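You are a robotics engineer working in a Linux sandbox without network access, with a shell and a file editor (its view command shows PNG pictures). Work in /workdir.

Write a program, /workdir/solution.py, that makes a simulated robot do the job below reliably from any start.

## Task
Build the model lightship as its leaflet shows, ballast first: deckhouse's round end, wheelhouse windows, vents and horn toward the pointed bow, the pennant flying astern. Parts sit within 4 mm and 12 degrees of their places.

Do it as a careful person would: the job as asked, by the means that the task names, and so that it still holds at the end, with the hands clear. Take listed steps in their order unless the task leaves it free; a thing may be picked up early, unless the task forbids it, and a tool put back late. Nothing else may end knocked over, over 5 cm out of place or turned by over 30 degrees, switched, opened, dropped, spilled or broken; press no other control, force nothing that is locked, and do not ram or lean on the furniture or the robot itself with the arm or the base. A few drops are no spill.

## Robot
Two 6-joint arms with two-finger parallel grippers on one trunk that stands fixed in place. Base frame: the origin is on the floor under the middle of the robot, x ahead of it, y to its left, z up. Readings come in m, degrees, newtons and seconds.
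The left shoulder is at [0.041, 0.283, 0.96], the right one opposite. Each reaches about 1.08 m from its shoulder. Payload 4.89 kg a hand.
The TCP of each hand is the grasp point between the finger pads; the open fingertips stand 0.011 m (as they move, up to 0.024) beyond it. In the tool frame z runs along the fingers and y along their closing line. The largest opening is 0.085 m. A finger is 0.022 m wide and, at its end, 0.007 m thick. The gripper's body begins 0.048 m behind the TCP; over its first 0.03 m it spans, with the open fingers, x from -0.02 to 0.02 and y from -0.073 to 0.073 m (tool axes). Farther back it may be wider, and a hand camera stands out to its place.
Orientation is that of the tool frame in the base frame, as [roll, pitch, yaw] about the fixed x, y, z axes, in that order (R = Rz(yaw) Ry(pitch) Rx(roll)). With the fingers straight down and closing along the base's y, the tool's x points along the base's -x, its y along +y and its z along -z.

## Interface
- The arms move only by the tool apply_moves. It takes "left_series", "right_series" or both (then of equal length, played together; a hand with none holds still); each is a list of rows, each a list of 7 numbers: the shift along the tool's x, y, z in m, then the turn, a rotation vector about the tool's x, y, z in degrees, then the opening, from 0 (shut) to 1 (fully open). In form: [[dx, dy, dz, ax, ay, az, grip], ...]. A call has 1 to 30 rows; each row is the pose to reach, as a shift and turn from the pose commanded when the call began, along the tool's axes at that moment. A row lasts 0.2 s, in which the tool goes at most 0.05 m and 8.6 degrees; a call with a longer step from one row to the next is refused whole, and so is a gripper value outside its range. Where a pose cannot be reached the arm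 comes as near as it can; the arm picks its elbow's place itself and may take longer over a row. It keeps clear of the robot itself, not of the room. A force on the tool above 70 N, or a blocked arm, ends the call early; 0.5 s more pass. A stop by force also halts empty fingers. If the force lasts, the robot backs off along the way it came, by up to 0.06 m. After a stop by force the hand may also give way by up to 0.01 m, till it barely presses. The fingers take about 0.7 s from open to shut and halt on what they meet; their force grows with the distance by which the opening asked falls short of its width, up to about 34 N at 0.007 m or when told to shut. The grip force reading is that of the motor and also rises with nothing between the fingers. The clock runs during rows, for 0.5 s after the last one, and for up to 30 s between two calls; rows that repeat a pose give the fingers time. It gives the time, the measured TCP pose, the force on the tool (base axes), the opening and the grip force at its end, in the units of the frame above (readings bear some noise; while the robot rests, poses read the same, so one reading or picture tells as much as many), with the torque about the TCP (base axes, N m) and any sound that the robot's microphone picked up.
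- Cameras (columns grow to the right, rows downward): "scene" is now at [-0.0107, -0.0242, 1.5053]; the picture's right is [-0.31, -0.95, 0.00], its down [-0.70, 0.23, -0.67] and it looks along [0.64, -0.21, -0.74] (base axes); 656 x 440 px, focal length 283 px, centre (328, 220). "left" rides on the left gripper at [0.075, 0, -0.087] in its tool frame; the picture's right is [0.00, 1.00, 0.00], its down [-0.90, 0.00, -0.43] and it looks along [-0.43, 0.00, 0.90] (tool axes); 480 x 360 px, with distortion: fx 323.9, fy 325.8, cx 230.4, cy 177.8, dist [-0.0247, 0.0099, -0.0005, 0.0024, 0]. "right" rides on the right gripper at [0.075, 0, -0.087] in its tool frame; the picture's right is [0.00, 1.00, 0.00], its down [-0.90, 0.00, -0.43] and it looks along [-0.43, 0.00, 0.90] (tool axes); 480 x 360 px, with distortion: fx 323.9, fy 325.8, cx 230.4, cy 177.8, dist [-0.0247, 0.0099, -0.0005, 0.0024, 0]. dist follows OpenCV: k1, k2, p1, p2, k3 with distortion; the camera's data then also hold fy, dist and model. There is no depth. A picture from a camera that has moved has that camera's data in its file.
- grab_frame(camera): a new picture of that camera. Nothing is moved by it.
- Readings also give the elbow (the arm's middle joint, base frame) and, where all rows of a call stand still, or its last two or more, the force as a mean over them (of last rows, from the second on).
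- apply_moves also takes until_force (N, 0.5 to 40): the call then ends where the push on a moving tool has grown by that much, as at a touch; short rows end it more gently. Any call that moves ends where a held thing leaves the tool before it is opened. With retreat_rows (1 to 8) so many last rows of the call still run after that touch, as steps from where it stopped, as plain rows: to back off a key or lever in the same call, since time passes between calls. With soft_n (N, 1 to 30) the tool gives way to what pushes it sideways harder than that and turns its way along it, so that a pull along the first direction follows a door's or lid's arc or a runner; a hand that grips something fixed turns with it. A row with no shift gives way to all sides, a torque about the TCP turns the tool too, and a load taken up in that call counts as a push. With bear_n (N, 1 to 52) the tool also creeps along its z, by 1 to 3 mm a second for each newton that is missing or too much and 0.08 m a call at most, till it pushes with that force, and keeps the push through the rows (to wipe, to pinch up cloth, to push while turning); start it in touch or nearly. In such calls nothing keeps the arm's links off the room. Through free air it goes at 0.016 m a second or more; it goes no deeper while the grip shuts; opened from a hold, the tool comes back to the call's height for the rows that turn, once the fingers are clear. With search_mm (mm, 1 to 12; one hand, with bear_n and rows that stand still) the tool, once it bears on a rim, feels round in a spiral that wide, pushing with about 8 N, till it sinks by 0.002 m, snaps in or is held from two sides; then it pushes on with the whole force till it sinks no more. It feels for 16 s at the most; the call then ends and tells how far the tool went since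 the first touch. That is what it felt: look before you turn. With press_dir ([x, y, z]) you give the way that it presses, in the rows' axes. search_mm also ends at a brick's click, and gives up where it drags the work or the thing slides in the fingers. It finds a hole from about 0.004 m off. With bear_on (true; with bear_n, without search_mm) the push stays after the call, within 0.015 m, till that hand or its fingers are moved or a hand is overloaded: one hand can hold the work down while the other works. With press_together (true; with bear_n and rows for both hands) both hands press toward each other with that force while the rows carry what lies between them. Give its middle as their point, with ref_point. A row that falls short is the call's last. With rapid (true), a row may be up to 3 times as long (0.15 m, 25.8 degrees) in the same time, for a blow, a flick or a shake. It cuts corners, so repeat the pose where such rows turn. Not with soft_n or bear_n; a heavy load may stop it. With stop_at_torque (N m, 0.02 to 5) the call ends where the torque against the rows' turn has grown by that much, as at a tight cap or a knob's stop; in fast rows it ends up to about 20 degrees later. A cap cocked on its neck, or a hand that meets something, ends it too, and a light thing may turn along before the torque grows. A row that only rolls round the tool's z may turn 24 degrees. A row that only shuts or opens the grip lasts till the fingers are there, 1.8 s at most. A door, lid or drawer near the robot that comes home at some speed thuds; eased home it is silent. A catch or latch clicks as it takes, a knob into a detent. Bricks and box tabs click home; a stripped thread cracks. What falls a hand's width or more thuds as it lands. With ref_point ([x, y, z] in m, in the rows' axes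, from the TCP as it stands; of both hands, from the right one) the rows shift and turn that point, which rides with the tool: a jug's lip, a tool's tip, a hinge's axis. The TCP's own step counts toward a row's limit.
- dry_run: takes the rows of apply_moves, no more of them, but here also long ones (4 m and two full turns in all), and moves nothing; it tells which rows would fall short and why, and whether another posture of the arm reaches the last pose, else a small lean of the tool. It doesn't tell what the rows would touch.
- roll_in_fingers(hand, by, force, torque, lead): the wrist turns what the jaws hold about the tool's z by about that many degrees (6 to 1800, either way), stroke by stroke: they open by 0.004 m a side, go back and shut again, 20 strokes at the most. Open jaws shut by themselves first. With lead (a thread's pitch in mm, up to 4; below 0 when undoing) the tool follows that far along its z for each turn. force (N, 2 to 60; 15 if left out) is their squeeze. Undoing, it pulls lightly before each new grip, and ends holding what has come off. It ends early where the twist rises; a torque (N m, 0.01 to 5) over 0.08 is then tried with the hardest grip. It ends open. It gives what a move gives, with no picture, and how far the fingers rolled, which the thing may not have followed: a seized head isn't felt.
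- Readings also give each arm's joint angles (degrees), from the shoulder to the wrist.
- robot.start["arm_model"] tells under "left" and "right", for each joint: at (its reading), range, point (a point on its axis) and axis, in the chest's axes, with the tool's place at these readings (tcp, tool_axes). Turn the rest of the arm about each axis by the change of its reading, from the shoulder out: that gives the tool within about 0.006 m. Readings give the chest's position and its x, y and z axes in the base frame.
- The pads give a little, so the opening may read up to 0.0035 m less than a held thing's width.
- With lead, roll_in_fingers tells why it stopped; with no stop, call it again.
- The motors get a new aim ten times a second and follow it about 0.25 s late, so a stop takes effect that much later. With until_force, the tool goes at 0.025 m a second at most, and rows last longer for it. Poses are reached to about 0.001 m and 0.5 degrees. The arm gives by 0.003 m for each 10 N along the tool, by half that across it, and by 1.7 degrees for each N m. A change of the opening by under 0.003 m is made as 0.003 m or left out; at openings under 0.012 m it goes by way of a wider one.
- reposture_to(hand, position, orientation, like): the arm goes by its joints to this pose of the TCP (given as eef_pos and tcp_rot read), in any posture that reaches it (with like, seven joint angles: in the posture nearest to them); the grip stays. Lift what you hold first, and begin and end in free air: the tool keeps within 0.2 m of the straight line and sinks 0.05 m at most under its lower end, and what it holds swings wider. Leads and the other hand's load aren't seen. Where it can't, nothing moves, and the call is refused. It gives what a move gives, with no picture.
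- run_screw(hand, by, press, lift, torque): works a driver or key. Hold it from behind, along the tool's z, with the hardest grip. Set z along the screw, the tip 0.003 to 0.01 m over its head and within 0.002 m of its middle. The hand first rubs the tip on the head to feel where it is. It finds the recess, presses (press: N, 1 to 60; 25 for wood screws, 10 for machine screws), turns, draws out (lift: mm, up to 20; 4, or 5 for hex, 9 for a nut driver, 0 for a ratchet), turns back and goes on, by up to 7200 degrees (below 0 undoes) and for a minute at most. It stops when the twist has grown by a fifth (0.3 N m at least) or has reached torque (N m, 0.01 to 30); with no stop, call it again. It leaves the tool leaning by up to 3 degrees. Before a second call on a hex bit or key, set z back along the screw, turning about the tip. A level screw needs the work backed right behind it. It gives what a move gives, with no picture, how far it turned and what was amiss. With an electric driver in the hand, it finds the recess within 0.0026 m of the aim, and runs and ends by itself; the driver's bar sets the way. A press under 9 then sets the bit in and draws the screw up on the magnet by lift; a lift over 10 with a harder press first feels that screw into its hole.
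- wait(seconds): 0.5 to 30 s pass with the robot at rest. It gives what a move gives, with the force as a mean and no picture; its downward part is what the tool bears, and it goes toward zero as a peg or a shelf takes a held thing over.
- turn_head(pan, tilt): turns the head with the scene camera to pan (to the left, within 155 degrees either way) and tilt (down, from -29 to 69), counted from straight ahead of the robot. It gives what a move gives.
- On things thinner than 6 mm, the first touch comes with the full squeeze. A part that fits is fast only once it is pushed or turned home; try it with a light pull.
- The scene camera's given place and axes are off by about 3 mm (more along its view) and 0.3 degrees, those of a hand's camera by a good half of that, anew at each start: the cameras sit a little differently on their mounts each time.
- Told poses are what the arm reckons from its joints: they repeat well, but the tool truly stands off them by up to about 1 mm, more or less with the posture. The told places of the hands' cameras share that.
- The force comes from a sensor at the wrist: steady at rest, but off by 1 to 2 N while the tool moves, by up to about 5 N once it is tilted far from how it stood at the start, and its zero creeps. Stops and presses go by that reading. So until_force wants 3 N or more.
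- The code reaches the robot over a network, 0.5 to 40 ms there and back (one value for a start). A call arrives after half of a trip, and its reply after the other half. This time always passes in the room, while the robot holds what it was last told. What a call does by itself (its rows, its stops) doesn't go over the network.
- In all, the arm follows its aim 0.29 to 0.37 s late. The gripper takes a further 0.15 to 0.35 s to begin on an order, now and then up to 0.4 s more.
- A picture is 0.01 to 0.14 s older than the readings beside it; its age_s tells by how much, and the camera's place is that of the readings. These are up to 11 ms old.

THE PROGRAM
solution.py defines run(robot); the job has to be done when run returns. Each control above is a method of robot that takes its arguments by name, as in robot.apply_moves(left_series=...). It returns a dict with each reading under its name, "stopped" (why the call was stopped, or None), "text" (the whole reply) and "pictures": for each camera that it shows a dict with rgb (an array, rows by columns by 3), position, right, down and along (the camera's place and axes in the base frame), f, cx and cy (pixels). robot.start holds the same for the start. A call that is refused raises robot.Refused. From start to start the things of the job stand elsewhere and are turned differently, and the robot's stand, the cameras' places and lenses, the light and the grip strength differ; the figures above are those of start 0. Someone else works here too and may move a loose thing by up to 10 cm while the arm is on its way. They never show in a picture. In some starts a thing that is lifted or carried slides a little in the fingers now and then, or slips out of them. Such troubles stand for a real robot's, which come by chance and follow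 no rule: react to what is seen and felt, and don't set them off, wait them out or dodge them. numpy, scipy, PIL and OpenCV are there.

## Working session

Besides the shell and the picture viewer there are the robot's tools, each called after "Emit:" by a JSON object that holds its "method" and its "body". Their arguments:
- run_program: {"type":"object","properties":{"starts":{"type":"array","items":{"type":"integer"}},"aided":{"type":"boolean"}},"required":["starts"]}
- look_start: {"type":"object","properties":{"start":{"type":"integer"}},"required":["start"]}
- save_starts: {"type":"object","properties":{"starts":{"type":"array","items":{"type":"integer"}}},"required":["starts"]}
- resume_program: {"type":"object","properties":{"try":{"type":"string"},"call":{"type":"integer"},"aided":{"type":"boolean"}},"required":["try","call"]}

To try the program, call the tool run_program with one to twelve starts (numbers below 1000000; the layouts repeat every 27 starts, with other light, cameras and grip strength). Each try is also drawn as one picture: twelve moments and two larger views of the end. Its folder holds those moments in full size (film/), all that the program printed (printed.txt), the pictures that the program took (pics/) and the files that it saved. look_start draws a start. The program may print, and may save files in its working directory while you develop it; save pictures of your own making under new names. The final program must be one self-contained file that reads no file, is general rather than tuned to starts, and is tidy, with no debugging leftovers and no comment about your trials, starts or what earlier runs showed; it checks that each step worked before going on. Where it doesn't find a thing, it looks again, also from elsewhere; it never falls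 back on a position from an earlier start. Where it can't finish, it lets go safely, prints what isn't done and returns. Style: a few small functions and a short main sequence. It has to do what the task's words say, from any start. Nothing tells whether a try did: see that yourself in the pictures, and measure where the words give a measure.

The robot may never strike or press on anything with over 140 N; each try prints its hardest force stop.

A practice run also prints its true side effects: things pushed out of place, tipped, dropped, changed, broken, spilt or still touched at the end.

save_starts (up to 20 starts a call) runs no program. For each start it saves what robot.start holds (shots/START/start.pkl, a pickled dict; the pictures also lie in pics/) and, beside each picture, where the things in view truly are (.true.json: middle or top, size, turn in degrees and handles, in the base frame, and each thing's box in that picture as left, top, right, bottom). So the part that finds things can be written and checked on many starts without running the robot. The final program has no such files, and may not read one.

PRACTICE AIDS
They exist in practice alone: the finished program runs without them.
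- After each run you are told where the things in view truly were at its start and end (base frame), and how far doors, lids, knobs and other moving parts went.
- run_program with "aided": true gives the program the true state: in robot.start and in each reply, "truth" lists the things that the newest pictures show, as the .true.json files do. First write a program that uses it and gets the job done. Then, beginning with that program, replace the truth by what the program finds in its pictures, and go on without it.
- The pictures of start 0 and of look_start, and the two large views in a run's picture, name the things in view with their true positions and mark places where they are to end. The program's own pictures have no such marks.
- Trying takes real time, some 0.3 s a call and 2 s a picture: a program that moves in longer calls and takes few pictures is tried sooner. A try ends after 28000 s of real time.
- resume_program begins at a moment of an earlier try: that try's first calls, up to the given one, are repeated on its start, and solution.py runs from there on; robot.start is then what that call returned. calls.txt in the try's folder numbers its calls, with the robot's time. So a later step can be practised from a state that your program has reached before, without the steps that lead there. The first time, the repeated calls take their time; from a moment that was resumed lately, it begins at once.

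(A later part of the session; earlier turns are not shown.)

```bash
cd /workdir; ls -la . src dev; wc -l src/*.py; cat src/a_geometry.py src/b_shapes.py
```

```text
.:
total 44
drwxr-xr-x  8 agent agent 4096 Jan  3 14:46 .
drwxr-xr-x 22 root  root  4096 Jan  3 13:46 ..
drwxr-xr-x  3 agent agent 4096 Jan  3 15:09 dev
drwxr-xr-x  2 agent agent 4096 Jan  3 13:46 pics
drwxr-xr-x 13 agent agent 4096 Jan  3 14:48 runs
drwxr-xr-x 32 agent agent 4096 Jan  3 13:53 shots
-rw-r--r--  1 agent agent 2121 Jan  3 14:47 solution.py
drwxr-xr-x  2 agent agent 4096 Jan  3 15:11 src
drwxr-xr-x  3 agent agent 4096 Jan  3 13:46 start0
-rw-r--r--  1 agent agent  739 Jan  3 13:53 tab.py

dev:
total 148
drwxr-xr-x 3 agent agent  4096 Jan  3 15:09 .
drwxr-xr-x 8 agent agent  4096 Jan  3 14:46 ..
drwxr-xr-x 2 agent agent  4096 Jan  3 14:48 __pycache__
-rw-r--r-- 1 agent agent  2121 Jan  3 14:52 collect.py
-rw-r--r-- 1 agent agent   787 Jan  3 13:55 crops.py
-rw-r--r-- 1 agent agent  1941 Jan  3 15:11 data.py
-rw-r--r-- 1 agent agent  2871 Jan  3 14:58 fitparts.py
-rw-r--r-- 1 agent agent 11314 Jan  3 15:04 gt.pkl
-rw-r--r-- 1 agent agent   889 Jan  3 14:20 kin.py
-rw-r--r-- 1 agent agent 71224 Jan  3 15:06 layouts.pkl
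-rw-r--r-- 1 agent agent  3969 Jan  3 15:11 lib.py
-rw-r--r-- 1 agent agent   548 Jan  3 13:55 mont.py
-rw-r--r-- 1 agent agent  1833 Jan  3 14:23 mv.py
-rw-r--r-- 1 agent agent  1725 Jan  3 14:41 ortho.py
-rw-r--r-- 1 agent agent  1583 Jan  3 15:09 palette.py
-rw-r--r-- 1 agent agent  2076 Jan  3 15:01 params.json
-rw-r--r-- 1 agent agent  4409 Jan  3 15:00 pmodels.py

src:
total 52
drwxr-xr-x 2 agent agent 4096 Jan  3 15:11 .
drwxr-xr-x 8 agent agent 4096 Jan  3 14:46 ..
-rw-r--r-- 1 agent agent 2074 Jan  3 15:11 a_geometry.py
-rw-r--r-- 1 agent agent 7536 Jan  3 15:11 b_shapes.py
-rw-r--r-- 1 agent agent 9075 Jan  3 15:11 c_models.py
-rw-r--r-- 1 agent agent 6013 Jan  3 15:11 d_vision.py
-rw-r--r-- 1 agent agent 7319 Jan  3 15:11 e_search.py
-rw-r--r-- 1 agent agent 2410 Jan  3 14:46 f_arm.py
   80 src/a_geometry.py
  135 src/b_shapes.py
  163 src/c_models.py
  113 src/d_vision.py
  142 src/e_search.py
   49 src/f_arm.py
  682 total
"""Builds the model lightship from its kit, in the order of the leaflet.

Every part is described by a few convex solids. These models are fitted to the hand
cameras' pictures (colours to find a part, edges to measure it) and also serve to
choose grasps and paths that keep the hand clear of everything else.
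"""
from dataclasses import dataclass, field
from functools import cached_property
from itertools import product

import cv2
import numpy as np
from scipy.spatial import ConvexHull
from scipy.spatial.transform import Rotation

MM = 0.001
UP = np.array([0.0, 0.0, 1.0])


# ---------------------------------------------------------------- poses (4 x 4 matrices)

def shift(x=0.0, y=0.0, z=0.0):
    pose = np.eye(4)
    pose[:3, 3] = x, y, z
    return pose


def turn(axes, degrees):
    """Rotation about fixed axes, in the order given."""
    pose = np.eye(4)
    pose[:3, :3] = Rotation.from_euler(axes, degrees, degrees=True).as_matrix()
    return pose


def tipped(up):
    """The least turn that points the given direction up."""
    around = heading(up)
    return turn('zyz', (-around, -angle(up, UP), around))


def nudged(pose, step, pivot):
    """The pose shifted by step[:3] and turned by the rotation vector step[3:] about a pivot."""
    change = np.eye(4)
    change[:3, :3] = Rotation.from_rotvec(step[3:]).as_matrix()
    change[:3, 3] = pivot + step[:3] - change[:3, :3] @ pivot
    return change @ pose


def inverse(pose):
    return np.linalg.inv(pose)


def moved(pose, points):
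    return points @ pose[:3, :3].T + pose[:3, 3]


def rotation_vector(pose):
    return Rotation.from_matrix(pose[..., :3, :3]).as_rotvec()


def length(vectors):
    return np.linalg.norm(vectors, axis=-1)


def unit(vectors):
    return vectors / np.maximum(length(vectors), 1e-12)[..., None]


def angle(a, b):
    return np.degrees(np.arccos(np.clip(np.sum(unit(a) * unit(b), -1), -1, 1)))


def heading(vector):
    return np.degrees(np.arctan2(vector[1], vector[0]))


def grid(*axes):
    return np.stack(np.meshgrid(*axes), -1).reshape(-1, len(axes))


# ---------------------------------------------------------------- shapes (given in mm)

# Colours relative to the mat's, as logarithms of green, red/green and blue/green:
# their means, their spreads and the correlations between them.
PALETTE = {
    'mat': ((-0.01, 0.00, 0.00), (0.17, 0.020, 0.021), (-0.42, 0.41, -0.34)),
    'wood': ((0.09, 0.23, -0.25), (0.17, 0.038, 0.037), (-0.43, 0.26, -0.60)),
    'white': ((0.34, 0.01, 0.10), (0.19, 0.025, 0.026), (-0.18, 0.52, -0.37)),
    'black': ((-0.81, 0.01, 0.09), (0.35, 0.043, 0.101), (-0.13, 0.19, -0.67)),
    'grey': ((-0.39, -0.02, 0.15), (0.20, 0.024, 0.040), (0.00, 0.61, -0.12)),
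    'brass': ((-0.20, 0.24, -0.56), (0.34, 0.082, 0.188), (-0.53, 0.52, -0.86)),
    'yellow': ((0.11, 0.27, -0.67), (0.19, 0.029, 0.112), (-0.44, -0.04, -0.61)),
    'orange': ((-0.19, 0.59, -0.37), (0.24, 0.096, 0.140), (-0.46, 0.42, -0.91)),
    'red': ((-0.51, 0.71, 0.01), (0.39, 0.292, 0.047), (-0.89, 0.77, -0.75)),
    'brown': ((-0.56, 0.25, -0.06), (0.25, 0.069, 0.086), (-0.66, 0.68, -0.79)),
    'blue': ((-0.24, -0.19, 0.49), (0.17, 0.151, 0.155), (0.34, -0.46, -0.89)),
    'green': ((-0.21, -0.22, 0.02), (0.14, 0.048, 0.034), (0.54, 0.66, 0.72)),
    'pane': ((-0.76, -0.03, 0.14), (0.36, 0.118, 0.103), (0.13, -0.27, -0.77)),
    'hole': ((-1.06, 0.11, -0.15), (0.41, 0.147, 0.162), (-0.58, 0.57, -0.78)),
    'lens': ((0.05, 0.13, -0.41), (0.29, 0.022, 0.085), (-0.22, -0.12, -0.51)),
    'peg': ((-0.16, 0.26, -0.26), (0.33, 0.050, 0.083), (-0.33, 0.30, -0.84)),
    'cloth': ((-0.19, -0.35, 0.48), (0.12, 0.025, 0.021), (-0.10, 0.27, -0.49)),
    'floor': ((-0.43, 0.36, -0.27), (0.18, 0.036, 0.065), (-0.48, -0.03, -0.18)),
}
MATERIALS = (*PALETTE, 'table', 'other')


def box(material, x, y, z):
    """A solid is its material and its corner points. A single number is a half width."""
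    spans = [(-s, s) if np.isscalar(s) else s for s in (x, y, z)]
    return material, np.array(list(product(*spans)), float)


def prism(material, outline, *levels):
    """The outline repeated at (scale, z) levels."""
    return material, np.array([(s * x, s * y, z) for s, z in levels for x, y in outline], float)


def lathe(material, *levels, sides=20):
    """A round solid about z, from (radius, z) levels."""
    around = (np.arange(sides) + 0.5) * 2 * np.pi / sides
    return prism(material, 1.006 * np.column_stack([np.cos(around), np.sin(around)]), *levels)


def put(solid, x=0.0, y=0.0, z=0.0, turned=np.eye(4)):
    return solid[0], moved(shift(x, y, z) @ turned, solid[1])


def peg(x, y, depth, material='peg'):
    outline = list(product((-x, x), (-y, y)))
    return prism(material, outline, (1, 0), (1, 1.5 - depth), (1 - 1 / min(x, y), -depth))


def socket(x, z, long, wide=None, y=0.0):
    """The dark mouth of a square socket, or of a round one if no width is given."""
    if wide is None:
        return put(lathe('hole', (long / 2, -0.5), (long / 2, 0.05)), x, y, z)
    return put(box('hole', long / 2, wide / 2, (-0.5, 0.05)), x, y, z)


class Shape:
    """A union of convex solids, with points along its edges (in m)."""

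    def __init__(self, solids, spacing=1.5):
        hulls = [ConvexHull(points * MM) for _, points in solids]
        planes = [h.equations[np.unique(h.equations.round(5), axis=0, return_index=True)[1]] for h in hulls]
        self.planes = np.vstack(planes).astype(np.float32)
        self.first_plane = np.cumsum([0] + [len(p) for p in planes[:-1]])
        self.materials = np.array([MATERIALS.index(name) for name, _ in solids])
        self.corners = np.vstack([h.points[h.vertices] for h in hulls])
        self.low, self.high = self.corners.min(0), self.corners.max(0)
        self.middle, self.radius = (self.low + self.high) / 2, length(self.high - self.low) / 2
        self.centre_of_mass = np.average([h.points.mean(0) for h in hulls], 0, [h.volume for h in hulls])
        samples = [sample for h in hulls for sample in edge_samples(h, spacing * MM)]
        self.edge, self.tangent, self.sides, self.weight = map(np.array, zip(*samples))
        points = np.vstack([self.corners, self.edge])
        self.skin = points[np.unique(np.floor(points / (2 * spacing * MM)), axis=0, return_index=True)[1]]

    def distance(self, points):
        """A lower bound on each point's distance from the shape; negative inside it."""
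        heights = points.astype(np.float32) @ self.planes[:, :3].T + self.planes[:, 3]
        return np.maximum.reduceat(heights, self.first_plane, 1).min(1)

    def cast(self, origin, rays):
        """Distance and material of what each ray meets first (inf and -1 for nothing)."""
        slope = rays.astype(np.float32) @ self.planes[:, :3].T + np.float32(1e-12)
        reach = -(self.planes[:, :3] @ origin.astype(np.float32) + self.planes[:, 3]) / slope
        enter = np.maximum.reduceat(np.where(slope < 0, reach, -np.inf), self.first_plane, 1)
        leave = np.minimum.reduceat(np.where(slope > 0, reach, np.inf), self.first_plane, 1)
        enter[(enter > leave) | (enter < 0)] = np.inf
        distance = enter.min(1)
        return distance, np.where(distance < np.inf, self.materials[enter.argmin(1)], -1)

    def outline(self, eye):
        """The edges that show from the eye: points, tangents and weights."""
        facing = np.einsum('ijk,ik->ij', self.sides, eye - self.edge) > 0
        sharp = np.sum(self.sides[:, 0] * self.sides[:, 1], 1) < 0.75
        chosen = (facing[:, 0] != facing[:, 1]) | (facing[:, 0] & sharp)
        points, tangents, weights = self.edge[chosen], self.tangent[chosen], self.weight[chosen]
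        rays, distance = unit(points - eye), length(points - eye)
        aside = np.cross(rays, tangents)
        (near_a, a), (near_b, b) = (self.cast(eye, unit(points + s * unit(aside) - eye))
                                    for s in (0.3 * MM, -0.3 * MM))
        near, far = np.minimum(near_a, near_b) - distance, np.maximum(near_a, near_b) - distance
        shows = (far > -MM) & (-6 * MM < near) & (near < 2.5 * MM)
        crease = facing[chosen].all(1) | (far > 3 * MM)
        weights = weights * length(aside) * shows * np.where(a != b, 1, 0.25 * crease)
        keep = weights > 0
        return points[keep], tangents[keep], weights[keep]


def edge_samples(hull, spacing):
    for facet, corner in np.ndindex(hull.neighbors.shape):
        normals = hull.equations[[facet, hull.neighbors[facet, corner]], :3]
        if facet < hull.neighbors[facet, corner] and normals[0] @ normals[1] < 0.9999:
            start, end = hull.points[np.delete(hull.simplices[facet], corner)]
            size = length(end - start) / spacing
            for share in (np.arange(np.ceil(size)) + 0.5) / np.ceil(size):
                yield start + share * (end - start), unit(end - start), normals, size / np.ceil(size)


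def cast(eye, rays, things):
    """Distance and material of what the rays meet first among things, given as (shape, pose)."""
    distance, material = np.full(len(rays), np.inf), np.full(len(rays), -1)
    for shape, pose in things:
        origin, local = (eye - pose[:3, 3]) @ pose[:3, :3], rays @ pose[:3, :3] + 1e-12
        low, high = (shape.low - origin) / local, (shape.high - origin) / local
        near = np.flatnonzero(np.minimum(low, high).max(1) < np.maximum(low, high).min(1))
        if len(near):
            met, what = shape.cast(origin, local[near])
            first = met < distance[near]
            distance[near[first]], material[near[first]] = met[first], what[first]
    return distance, material
```

```bash
cd /workdir; cat src/c_models.py src/d_vision.py
```

```text
# ---------------------------------------------------------------- the kit
# A part's origin is the middle of the face that it sits on; +x points to the bow.
# The board, with the hull and the leaflet on it, has its origin on the mat under the hull.

FORWARD, ACROSS = turn('y', 90), turn('x', 90)
MAT_THICKNESS, RACK_TOP, RACK_LINE, DECK = 6, 20, -120, 80


def mirrored(points):
    return [(x, side * y) for x, y in points for side in (1, -1)]


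def lifeboat_ring(long, wide, z):
    return [(long * x, side * wide * (1 - abs(x) ** 2.37), z) for x in np.linspace(-1, 1, 9) for side in (1, -1)]


@dataclass(eq=False)
class Kind:
    """A sort of part.

    grips: where it can be held, as (centre, closing axis, width); axis 'r' is any across z.
    symmetry: how many turns about z look alike (0 for a round part).
    depth: how far it goes into its seat.
    """
    name: str
    solids: list
    grips: list
    symmetry: int
    depth: float

    @cached_property
    def shape(self):
        return Shape(self.solids)

    @cached_property
    def rests(self):
        """The turns in which it can lie on a level top, upright first."""
        hull, turns = ConvexHull(self.shape.corners), [np.eye(4)]
        heights = -hull.equations @ np.append(self.shape.centre_of_mass, 1)
        for up, height in sorted(zip(-hull.equations[:, :3], heights), key=lambda rest: rest[1]):
            if (hull.equations @ np.append(self.shape.centre_of_mass - height * up, 1)).max() < 0.3 * MM:
                up = np.array([np.hypot(*up[:2]), 0, up[2]]) if self.symmetry == 0 else up
                twins = [up, up * (-1, -1, 1)][:self.symmetry or 1]
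                if min(angle(twin, known[2, :3]) for twin in twins for known in turns) > 22:
                    turns.append(tipped(up))
        return turns


BALLAST = Kind('ballast', [prism('grey', mirrored([(-29.8, 12.8), (29.8, 12.8)]), (1, 0), (1, 31.6))],
               [((0, 0, 26), 'y', 26), ((0, 0, 26), 'x', 60), ((0, 0, 16), 'y', 26), ((0, 0, 16), 'x', 60)], 2, 16)

HOUSE_OUTLINE = mirrored([(-85, 25), (68, 25), (79, 19), (85, 7.7)])
DECKHOUSE = Kind('deckhouse', [
    prism('white', HOUSE_OUTLINE, (1, 0), (1, 28.1)), prism('green', HOUSE_OUTLINE, (1, 28.1), (1, 30)),
    socket(62, 30, 14.3, 14.3), socket(29, 30, 8.3, 8.3), socket(4, 30, 12), socket(-22, 30, 8.3, 8.3),
    socket(-59, 30, 16.3, 8.3), box('brown', (-15.5, -4.5), 25.1, (2, 24)), box('hole', 30.2, 13.2, (-0.05, 0.5)),
    *(put(lathe('pane', (3, -25.1), (3, 25.1), sides=8), x, 0, 19, ACROSS) for x in (-70, -50, -30, 10, 30, 50))],
    [((x, 0, 20), 'y', 50) for x in (0, -25, 25, -50, 50)], 1, 16)

VENT = Kind('cowl vent', [
    peg(4, 4, 11.5), lathe('white', (6.8, 0), (6.8, 1), (6.3, 2)), lathe('white', (6.3, 1), (6.3, 28.3)),
    put(lathe('white', (8.9, 7.1), (8.2, 0.5), (6.3, -4.9), (2.5, -7.4)), 0, 0, 28.3, FORWARD),
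    put(lathe('red', (7.6, 6), (7.6, 7.2)), 0, 0, 28.3, FORWARD)],
    [((0, 0, 28.3), 'x', 14.6), ((4, 0, 28.3), 'y', 17.8), ((0, 0, 10), 'r', 13.2)], 1, 11.5)

LIFEBOAT = Kind('lifeboat', [
    peg(8, 4, 12), box('brown', 12.8, 6.8, (0, 3.9)),
    ('white', np.array(lifeboat_ring(24.4, 10.4, 15) + lifeboat_ring(21.8, 8.3, 6) + [(19.5, 0, 3.4), (-19.5, 0, 3.4)])),
    ('orange', np.array(lifeboat_ring(24.4, 10.4, 15) + [(20.3, 0, 19.6), (-20.3, 0, 19.6)]))],
    [((0, 0, 14), 'y', 20.8), ((0, 0, 14), 'x', 48.8)], 2, 12)

FUNNEL = Kind('funnel', [
    lathe('peg', (5.9, 0), (5.9, -10.3), (4.9, -11.8)), lathe('yellow', (11.3, 0), (11.3, 1.4), (10.4, 3.4)),
    lathe('yellow', (10.4, 1), (10.4, 45.7)), lathe('black', (10.4, 45.7), (11.2, 60))],
    [((0, 0, 55), 'r', 22.5), ((0, 0, 28), 'r', 21)], 0, 12)

WHEELHOUSE = Kind('wheelhouse', [
    peg(7, 7, 12.4), box('white', 15.8, 17.7, (0, 24.8)), box('brown', 18, 20, (24.8, 35.2)),
    socket(0, 35.2, 8.3, 8.3), box('brown', (-15.9, 0), 5.6, (0.4, 21.8)),
    *(box('pane', (0, 15.9), (y - 4, y + 4), (12, 21.3)) for y in (-10.5, 0, 10.5)),
    *(box('pane', (x - 4, x + 4), 17.8, (12, 21.3)) for x in (8, -2))],
    [((0, 0, 30), 'y', 40), ((0, 0, 30), 'x', 36), ((0, 0, 12), 'y', 35.6), ((0, 0, 12), 'x', 31.8)], 1, 12)

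HORN = Kind('fog horn', [
    peg(4, 4, 8.9, 'brass'), box('brass', 5.7, 5.7, (0, 11.6)),
    *(put(solid, 0, 0, 16.2, FORWARD) for solid in (
        lathe('brass', (4.2, -8.1), (4.2, 6.2)), lathe('brass', (4.2, 6.2), (5, 13)),
        lathe('brass', (5, 13), (8.8, 20.1)), lathe('black', (8.2, 19.6), (8.2, 20.2))))],
    [((0, 0, 8), 'y', 11.8), ((6, 0, 16.2), 'x', 28.3)], 1, 9)

PENNANT = Kind('pennant', [
    peg(4, 4, 11.7), box('white', 5.9, 5.9, (0, 15.7)), lathe('peg', (2, 15.7), (2, 62.4), sides=10),
    lathe('brass', (1, 60.6), (2.4, 62), (2.4, 64), (1, 65.4), sides=10),
    ('blue', np.array([(x, y, z) for x, z in ((-2, 41.8), (-2, 59.9), (-34, 49.6)) for y in (-0.6, 0.6)]))],
    [((0, 0, 11), 'y', 11.8), ((0, 0, 11), 'x', 11.8)], 1, 12)

WINDLASS = Kind('windlass', [
    peg(6, 6, 12), box('black', 10.7, 12.7, (0, 3.5)),
    box('black', 7.7, (9, 11.7), (3.5, 24.3)), box('black', 7.7, (-11.7, -9), (3.5, 24.3)),
    *(put(solid, 0, 0, 16.7, ACROSS) for solid in (
        lathe('brass', (5.8, -9), (5.8, 9)), lathe('green', (8.4, 4.9), (8.4, 7.1)),
        lathe('green', (8.4, -7.1), (8.4, -4.9))))],
    [((0, 0, 17), 'y', 23.8), ((0, 0, 16.7), 'x', 16.9), ((0, 0, 2), 'x', 21.6)], 2, 12)

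SKYLIGHT = Kind('skylight', [
    peg(6, 6, 12), box('brown', 15.8, 13.8, (0, 12)),
    ('brown', np.array([(x, y, z) for x in (-16.7, 16.7) for y, z in ((-14.6, 12), (14.6, 12), (0, 19.6))])),
    *(('pane', np.array([(a * x, b * y, 19.6 - 0.52 * y + t) for x, y, t in product((2.5, 13.5), (3.2, 12.2), (-0.5, 0.3))]))
      for a, b in product((1, -1), (1, -1)))],
    [((0, 0, 12), 'y', 29.6), ((0, 0, 13), 'x', 33.6)], 2, 12)

MAST = Kind('mast', [
    lathe('peg', (5, 0), (5, -15.5), (4, -17)), lathe('brass', (6.6, 0), (6.6, 3.9)),
    lathe('yellow', (5.8, 3.9), (5.5, 100.7)), lathe('brass', (7.9, 100.7), (7.9, 103.8)),
    lathe('peg', (4, 103.8), (4, 114), (3, 115.5))],
    [((0, 0, 102), 'r', 15.8), ((0, 0, 70), 'r', 11.4)], 0, 17)

LANTERN = Kind('lantern', [
    lathe('black', (11.5, 0), (11.5, 13.6)), lathe('lens', (10.7, 13.6), (10.7, 25.4)),
    lathe('black', (12, 25.4), (12, 26.9), (4, 32.8)), lathe('black', (4, 32.8), (2, 37), sides=10)],
    [((0, 0, 24), 'r', 24), ((0, 0, 8), 'r', 23)], 0, 11.5)

# The leaflet's steps: (kind, the step that it sits on or None for the hull, x and z of its seat there).
STEPS = [(BALLAST, None, 0, DECK - 16), (DECKHOUSE, None, 0, DECK),
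         (VENT, 1, 29, 30), (VENT, 1, -22, 30), (LIFEBOAT, 1, -59, 30),
         (FUNNEL, 1, 4, 30), (WHEELHOUSE, 1, 62, 30), (HORN, 6, 0, 35.2),
         (PENNANT, None, -186, DECK), (WINDLASS, None, 155, DECK), (SKYLIGHT, None, -148, DECK),
         (MAST, None, 108, DECK), (MAST, None, -108, DECK), (LANTERN, 11, 0, 103.8), (LANTERN, 12, 0, 103.8)]

# The racks' sockets: x, length, width (None if round), and the kinds that stand in them.
RACK_SOCKETS = [(-370, 10, None, [MAST]), (380, 10, None, [MAST]), (325, 12, None, [FUNNEL]),
                (268, 14.2, 14.2, [WHEELHOUSE]), (-160, 16.2, 8.2, [LIFEBOAT]),
                *((x, 12.2, 12.2, [SKYLIGHT, WINDLASS]) for x in (-237, 140)),
                *((x, 8.2, 8.2, [VENT, HORN, PENNANT]) for x in (-300, -90, 80, 200))]

STERN = [(-133, 46.5, 82), (-163, 41, 84), (-184, 33, 85), (-199, 23, 86), (-207, 12, 86), (-210, 0, 86)]
BOW = [(130, 42, 83), (155, 33, 86), (183, 19, 89), (210, 0, 91)]
DECK_OUTLINE = mirrored([point[:2] for point in STERN + BOW] + [(-100, 48), (70, 48), (105, 46)])


def rim(start, end, side):
    return 'white', np.array([(x - inset * np.sign(x), side * (y - inset), z) for x, y, top in (start, end)
                              for inset in (0, 2.5) for z in (DECK, top)])


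DECK_SOCKETS = [socket(-186, DECK, 8.2, 8.2), socket(-148, DECK, 12.2, 12.2), socket(-108, DECK, 10),
                socket(0, DECK, 60.3, 26.3), socket(108, DECK, 10), socket(155, DECK, 12.2, 12.2)]
RACKS = [box('wood', span, (RACK_LINE - 14, RACK_LINE + 14), (0, RACK_TOP)) for span in ((-390.5, -70), (60, 400.5))]
RACKS += [socket(x, RACK_TOP, long, wide, RACK_LINE) for x, long, wide, _ in RACK_SOCKETS]
MAT = box('mat', 420, (-200, 320), (-MAT_THICKNESS, 0))
HULL = [prism('wood', DECK_OUTLINE, (0.99, DECK - 1), (0.99, DECK)), box('black', 133, 50, (0, 12)),
        box('black', 110, 25, (12, 40)),
        ('red', np.array([(a * x, b * y, z) for a, b, z in ((1, 1.02, DECK - 1), (0.95, 0.98, 50), (0.85, 0.5, 28))
                          for x, y in DECK_OUTLINE])),
        *(rim(*pair, side) for end in (STERN, BOW) for pair in zip(end, end[1:]) for side in (1, -1))]
LEAFLET = 'other', np.array([(x, y, z) for x in (-211, 211) for y, z in ((122.5, 0), (267, 291), (272, 291), (300, 0))])

TABLE = box('table', 1000, 1000, (-50, -MAT_THICKNESS))

BOARD_PIECES = [Shape([TABLE], 100), Shape([MAT], 4), Shape(RACKS, 2), Shape(HULL + DECK_SOCKETS, 2), Shape([LEAFLET], 4)]
LANDMARKS = Shape(DECK_SOCKETS + RACKS + [MAT])


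# ---------------------------------------------------------------- pictures

class View:
    """A picture, freed of distortion, with its camera and the fingers that stand in it."""

    def __init__(self, picture, correction=np.eye(4), fingers=()):
        self.focal, self.centre = picture['f'], np.array([picture['cx'], picture['cy']])
        self.size = np.array(picture['rgb'].shape[1::-1])
        lens = np.array([[self.focal, 0, picture['cx']], [0, self.focal, picture['cy']], [0, 0, 1]])
        told = lens.copy()
        told[1, 1] = picture.get('fy', self.focal)
        maps = cv2.initUndistortRectifyMap(told, np.array(picture.get('dist', np.zeros(5)), float), None,
                                           lens, self.size.tolist(), cv2.CV_32FC1)
        self.image = sample(cv2.GaussianBlur(picture['rgb'].astype(np.float32), (0, 0), 0.6), np.dstack(maps[:2]))
        self.pose = camera_pose(picture) @ correction
        self.eye, self.fingers = self.pose[:3, 3], list(fingers)

    def local(self, points):
        return (points - self.eye) @ self.pose[:3, :3]

    def project(self, points):
        local = self.local(points)
        return local[..., :2] / np.maximum(local[..., 2:], 0.01) * self.focal + self.centre

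    def rays(self, pixels):
        flat = (pixels - self.centre) / self.focal
        return unit(flat @ self.pose[:3, :2].T + self.pose[:3, 2])

    def shows(self, points, others=()):
        """Which points are in the picture and not behind a finger or another thing."""
        pixels = self.project(points)
        inside = np.all((pixels > 4) & (pixels < self.size - 5), -1)
        met, _ = cast(self.eye, unit(points - self.eye), self.fingers + list(others))
        return inside & (met > length(points - self.eye) - 1.5 * MM)


def camera_pose(picture):
    pose = shift(*picture['position'])
    pose[:3, :3] = Rotation.from_matrix(np.column_stack([picture[k] for k in ('right', 'down', 'along')])).as_matrix()
    return pose


def sample(image, pixels):
    pixels = pixels.astype(np.float32)
    return cv2.remap(image, pixels[..., 0], pixels[..., 1], cv2.INTER_LINEAR, borderMode=cv2.BORDER_REPLICATE)


# ---------------------------------------------------------------- measuring by edges

class Edges:
    """A model's edges in one view, with the steps in colour that lie across each of them."""

    def __init__(self, view, shape, pose, reach, others):
        points, tangents, weights = shape.outline(moved(inverse(pose), view.eye))
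        keep = view.shows(moved(pose, points), others)
        self.view, self.points, self.weights = view, points[keep], weights[keep]
        self.start = view.project(moved(pose, self.points))
        along = unit(view.project(moved(pose, self.points + 0.1 * MM * tangents[keep])) - self.start)
        self.normals = along[:, ::-1] * (1, -1)
        if not keep.any():
            return
        self.pixel = np.median(view.local(moved(pose, self.points))[:, 2]) / view.focal
        half = int(2 * reach / self.pixel) + 6
        steps = np.arange(-half, half + 1) / 2
        line = self.start[:, None] + steps[:, None] * self.normals[:, None]
        colours = sum(sample(view.image, line + k * along[:, None]) for k in (-1, 0, 1)) / 3
        slope = length(colours[:, 4:] - colours[:, :-4])
        before, here, after = slope[:, :-2], slope[:, 1:-1], slope[:, 2:]
        peak = (here > before) & (here >= after)
        self.offsets = steps[3:-3] + peak * (after - before) / np.maximum(8 * here - 4 * (before + after), 1e-6)
        contrast = here / (colours[:, 3:-3].mean(2) + 40)
        self.strengths = peak * contrast ** 2 / (contrast ** 2 + 0.15 ** 2) * (1 + np.minimum(contrast, 1)) / 2

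    def match(self, pose, spread):
        """How far each edge lies from the steps near it (pixels), and how well they back it."""
        at = np.sum((self.view.project(moved(pose, self.points)) - self.start) * self.normals, 1)
        gaps = self.offsets - at[:, None]
        shares = self.strengths * np.exp(-0.5 * (gaps / max(spread / self.pixel, 0.8)) ** 2)
        total = shares.sum(1) + 0.1
        return (shares * gaps).sum(1) / (total - 0.1 + 1e-9), 1 - 0.1 / total

    def rates(self, pose, pivot):
        """How many pixels each edge moves across itself for a shift or turn of the model."""
        points = moved(pose, self.points)
        local = self.view.local(points)
        depthwise = -np.sum(self.normals * local[:, :2], 1, keepdims=True) / local[:, 2:]
        rate = np.hstack([self.normals, depthwise]) * self.view.focal / local[:, 2:] @ self.view.pose[:3, :3].T
        return np.hstack([rate, np.cross(points - pivot, rate)])


def fit(shape, pose, views, slack, others=(), spreads=(2, 1, 0.5, 0.3), frame=np.eye(4)):
    """Moves a model onto the edges in the views; returns its pose and the share of edges found.

    slack tells how far it may be off the given pose: mm along and degrees about the frame's axes.
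    """
    first, axes = pose, np.kron(np.eye(2), frame[:3, :3])
    stiffness = axes @ np.diag((np.array(slack) * np.repeat([MM, np.pi / 180], 3)) ** -2.0) @ axes.T
    for spread in np.array(spreads) * MM:
        seen = [e for e in (Edges(view, shape, pose, 2.5 * spread, others) for view in views) if len(e.points)]
        for _ in range(6):
            pivot = moved(pose, shape.middle)
            drift = np.append(pivot - moved(first, shape.middle), rotation_vector(pose @ inverse(first)))
            normal, pull, found, total = stiffness.copy(), -stiffness @ drift, 0, 1e-9
            for edges in seen:
                gaps, backing = edges.match(pose, spread)
                rates = edges.rates(pose, pivot)
                weighted = rates.T * edges.weights * backing
                normal, pull = normal + weighted @ rates, pull + weighted @ gaps
                found, total = found + edges.weights @ backing, total + edges.weights.sum()
            pose = nudged(pose, np.linalg.solve(normal, pull), pivot)
    return pose, found / total
```

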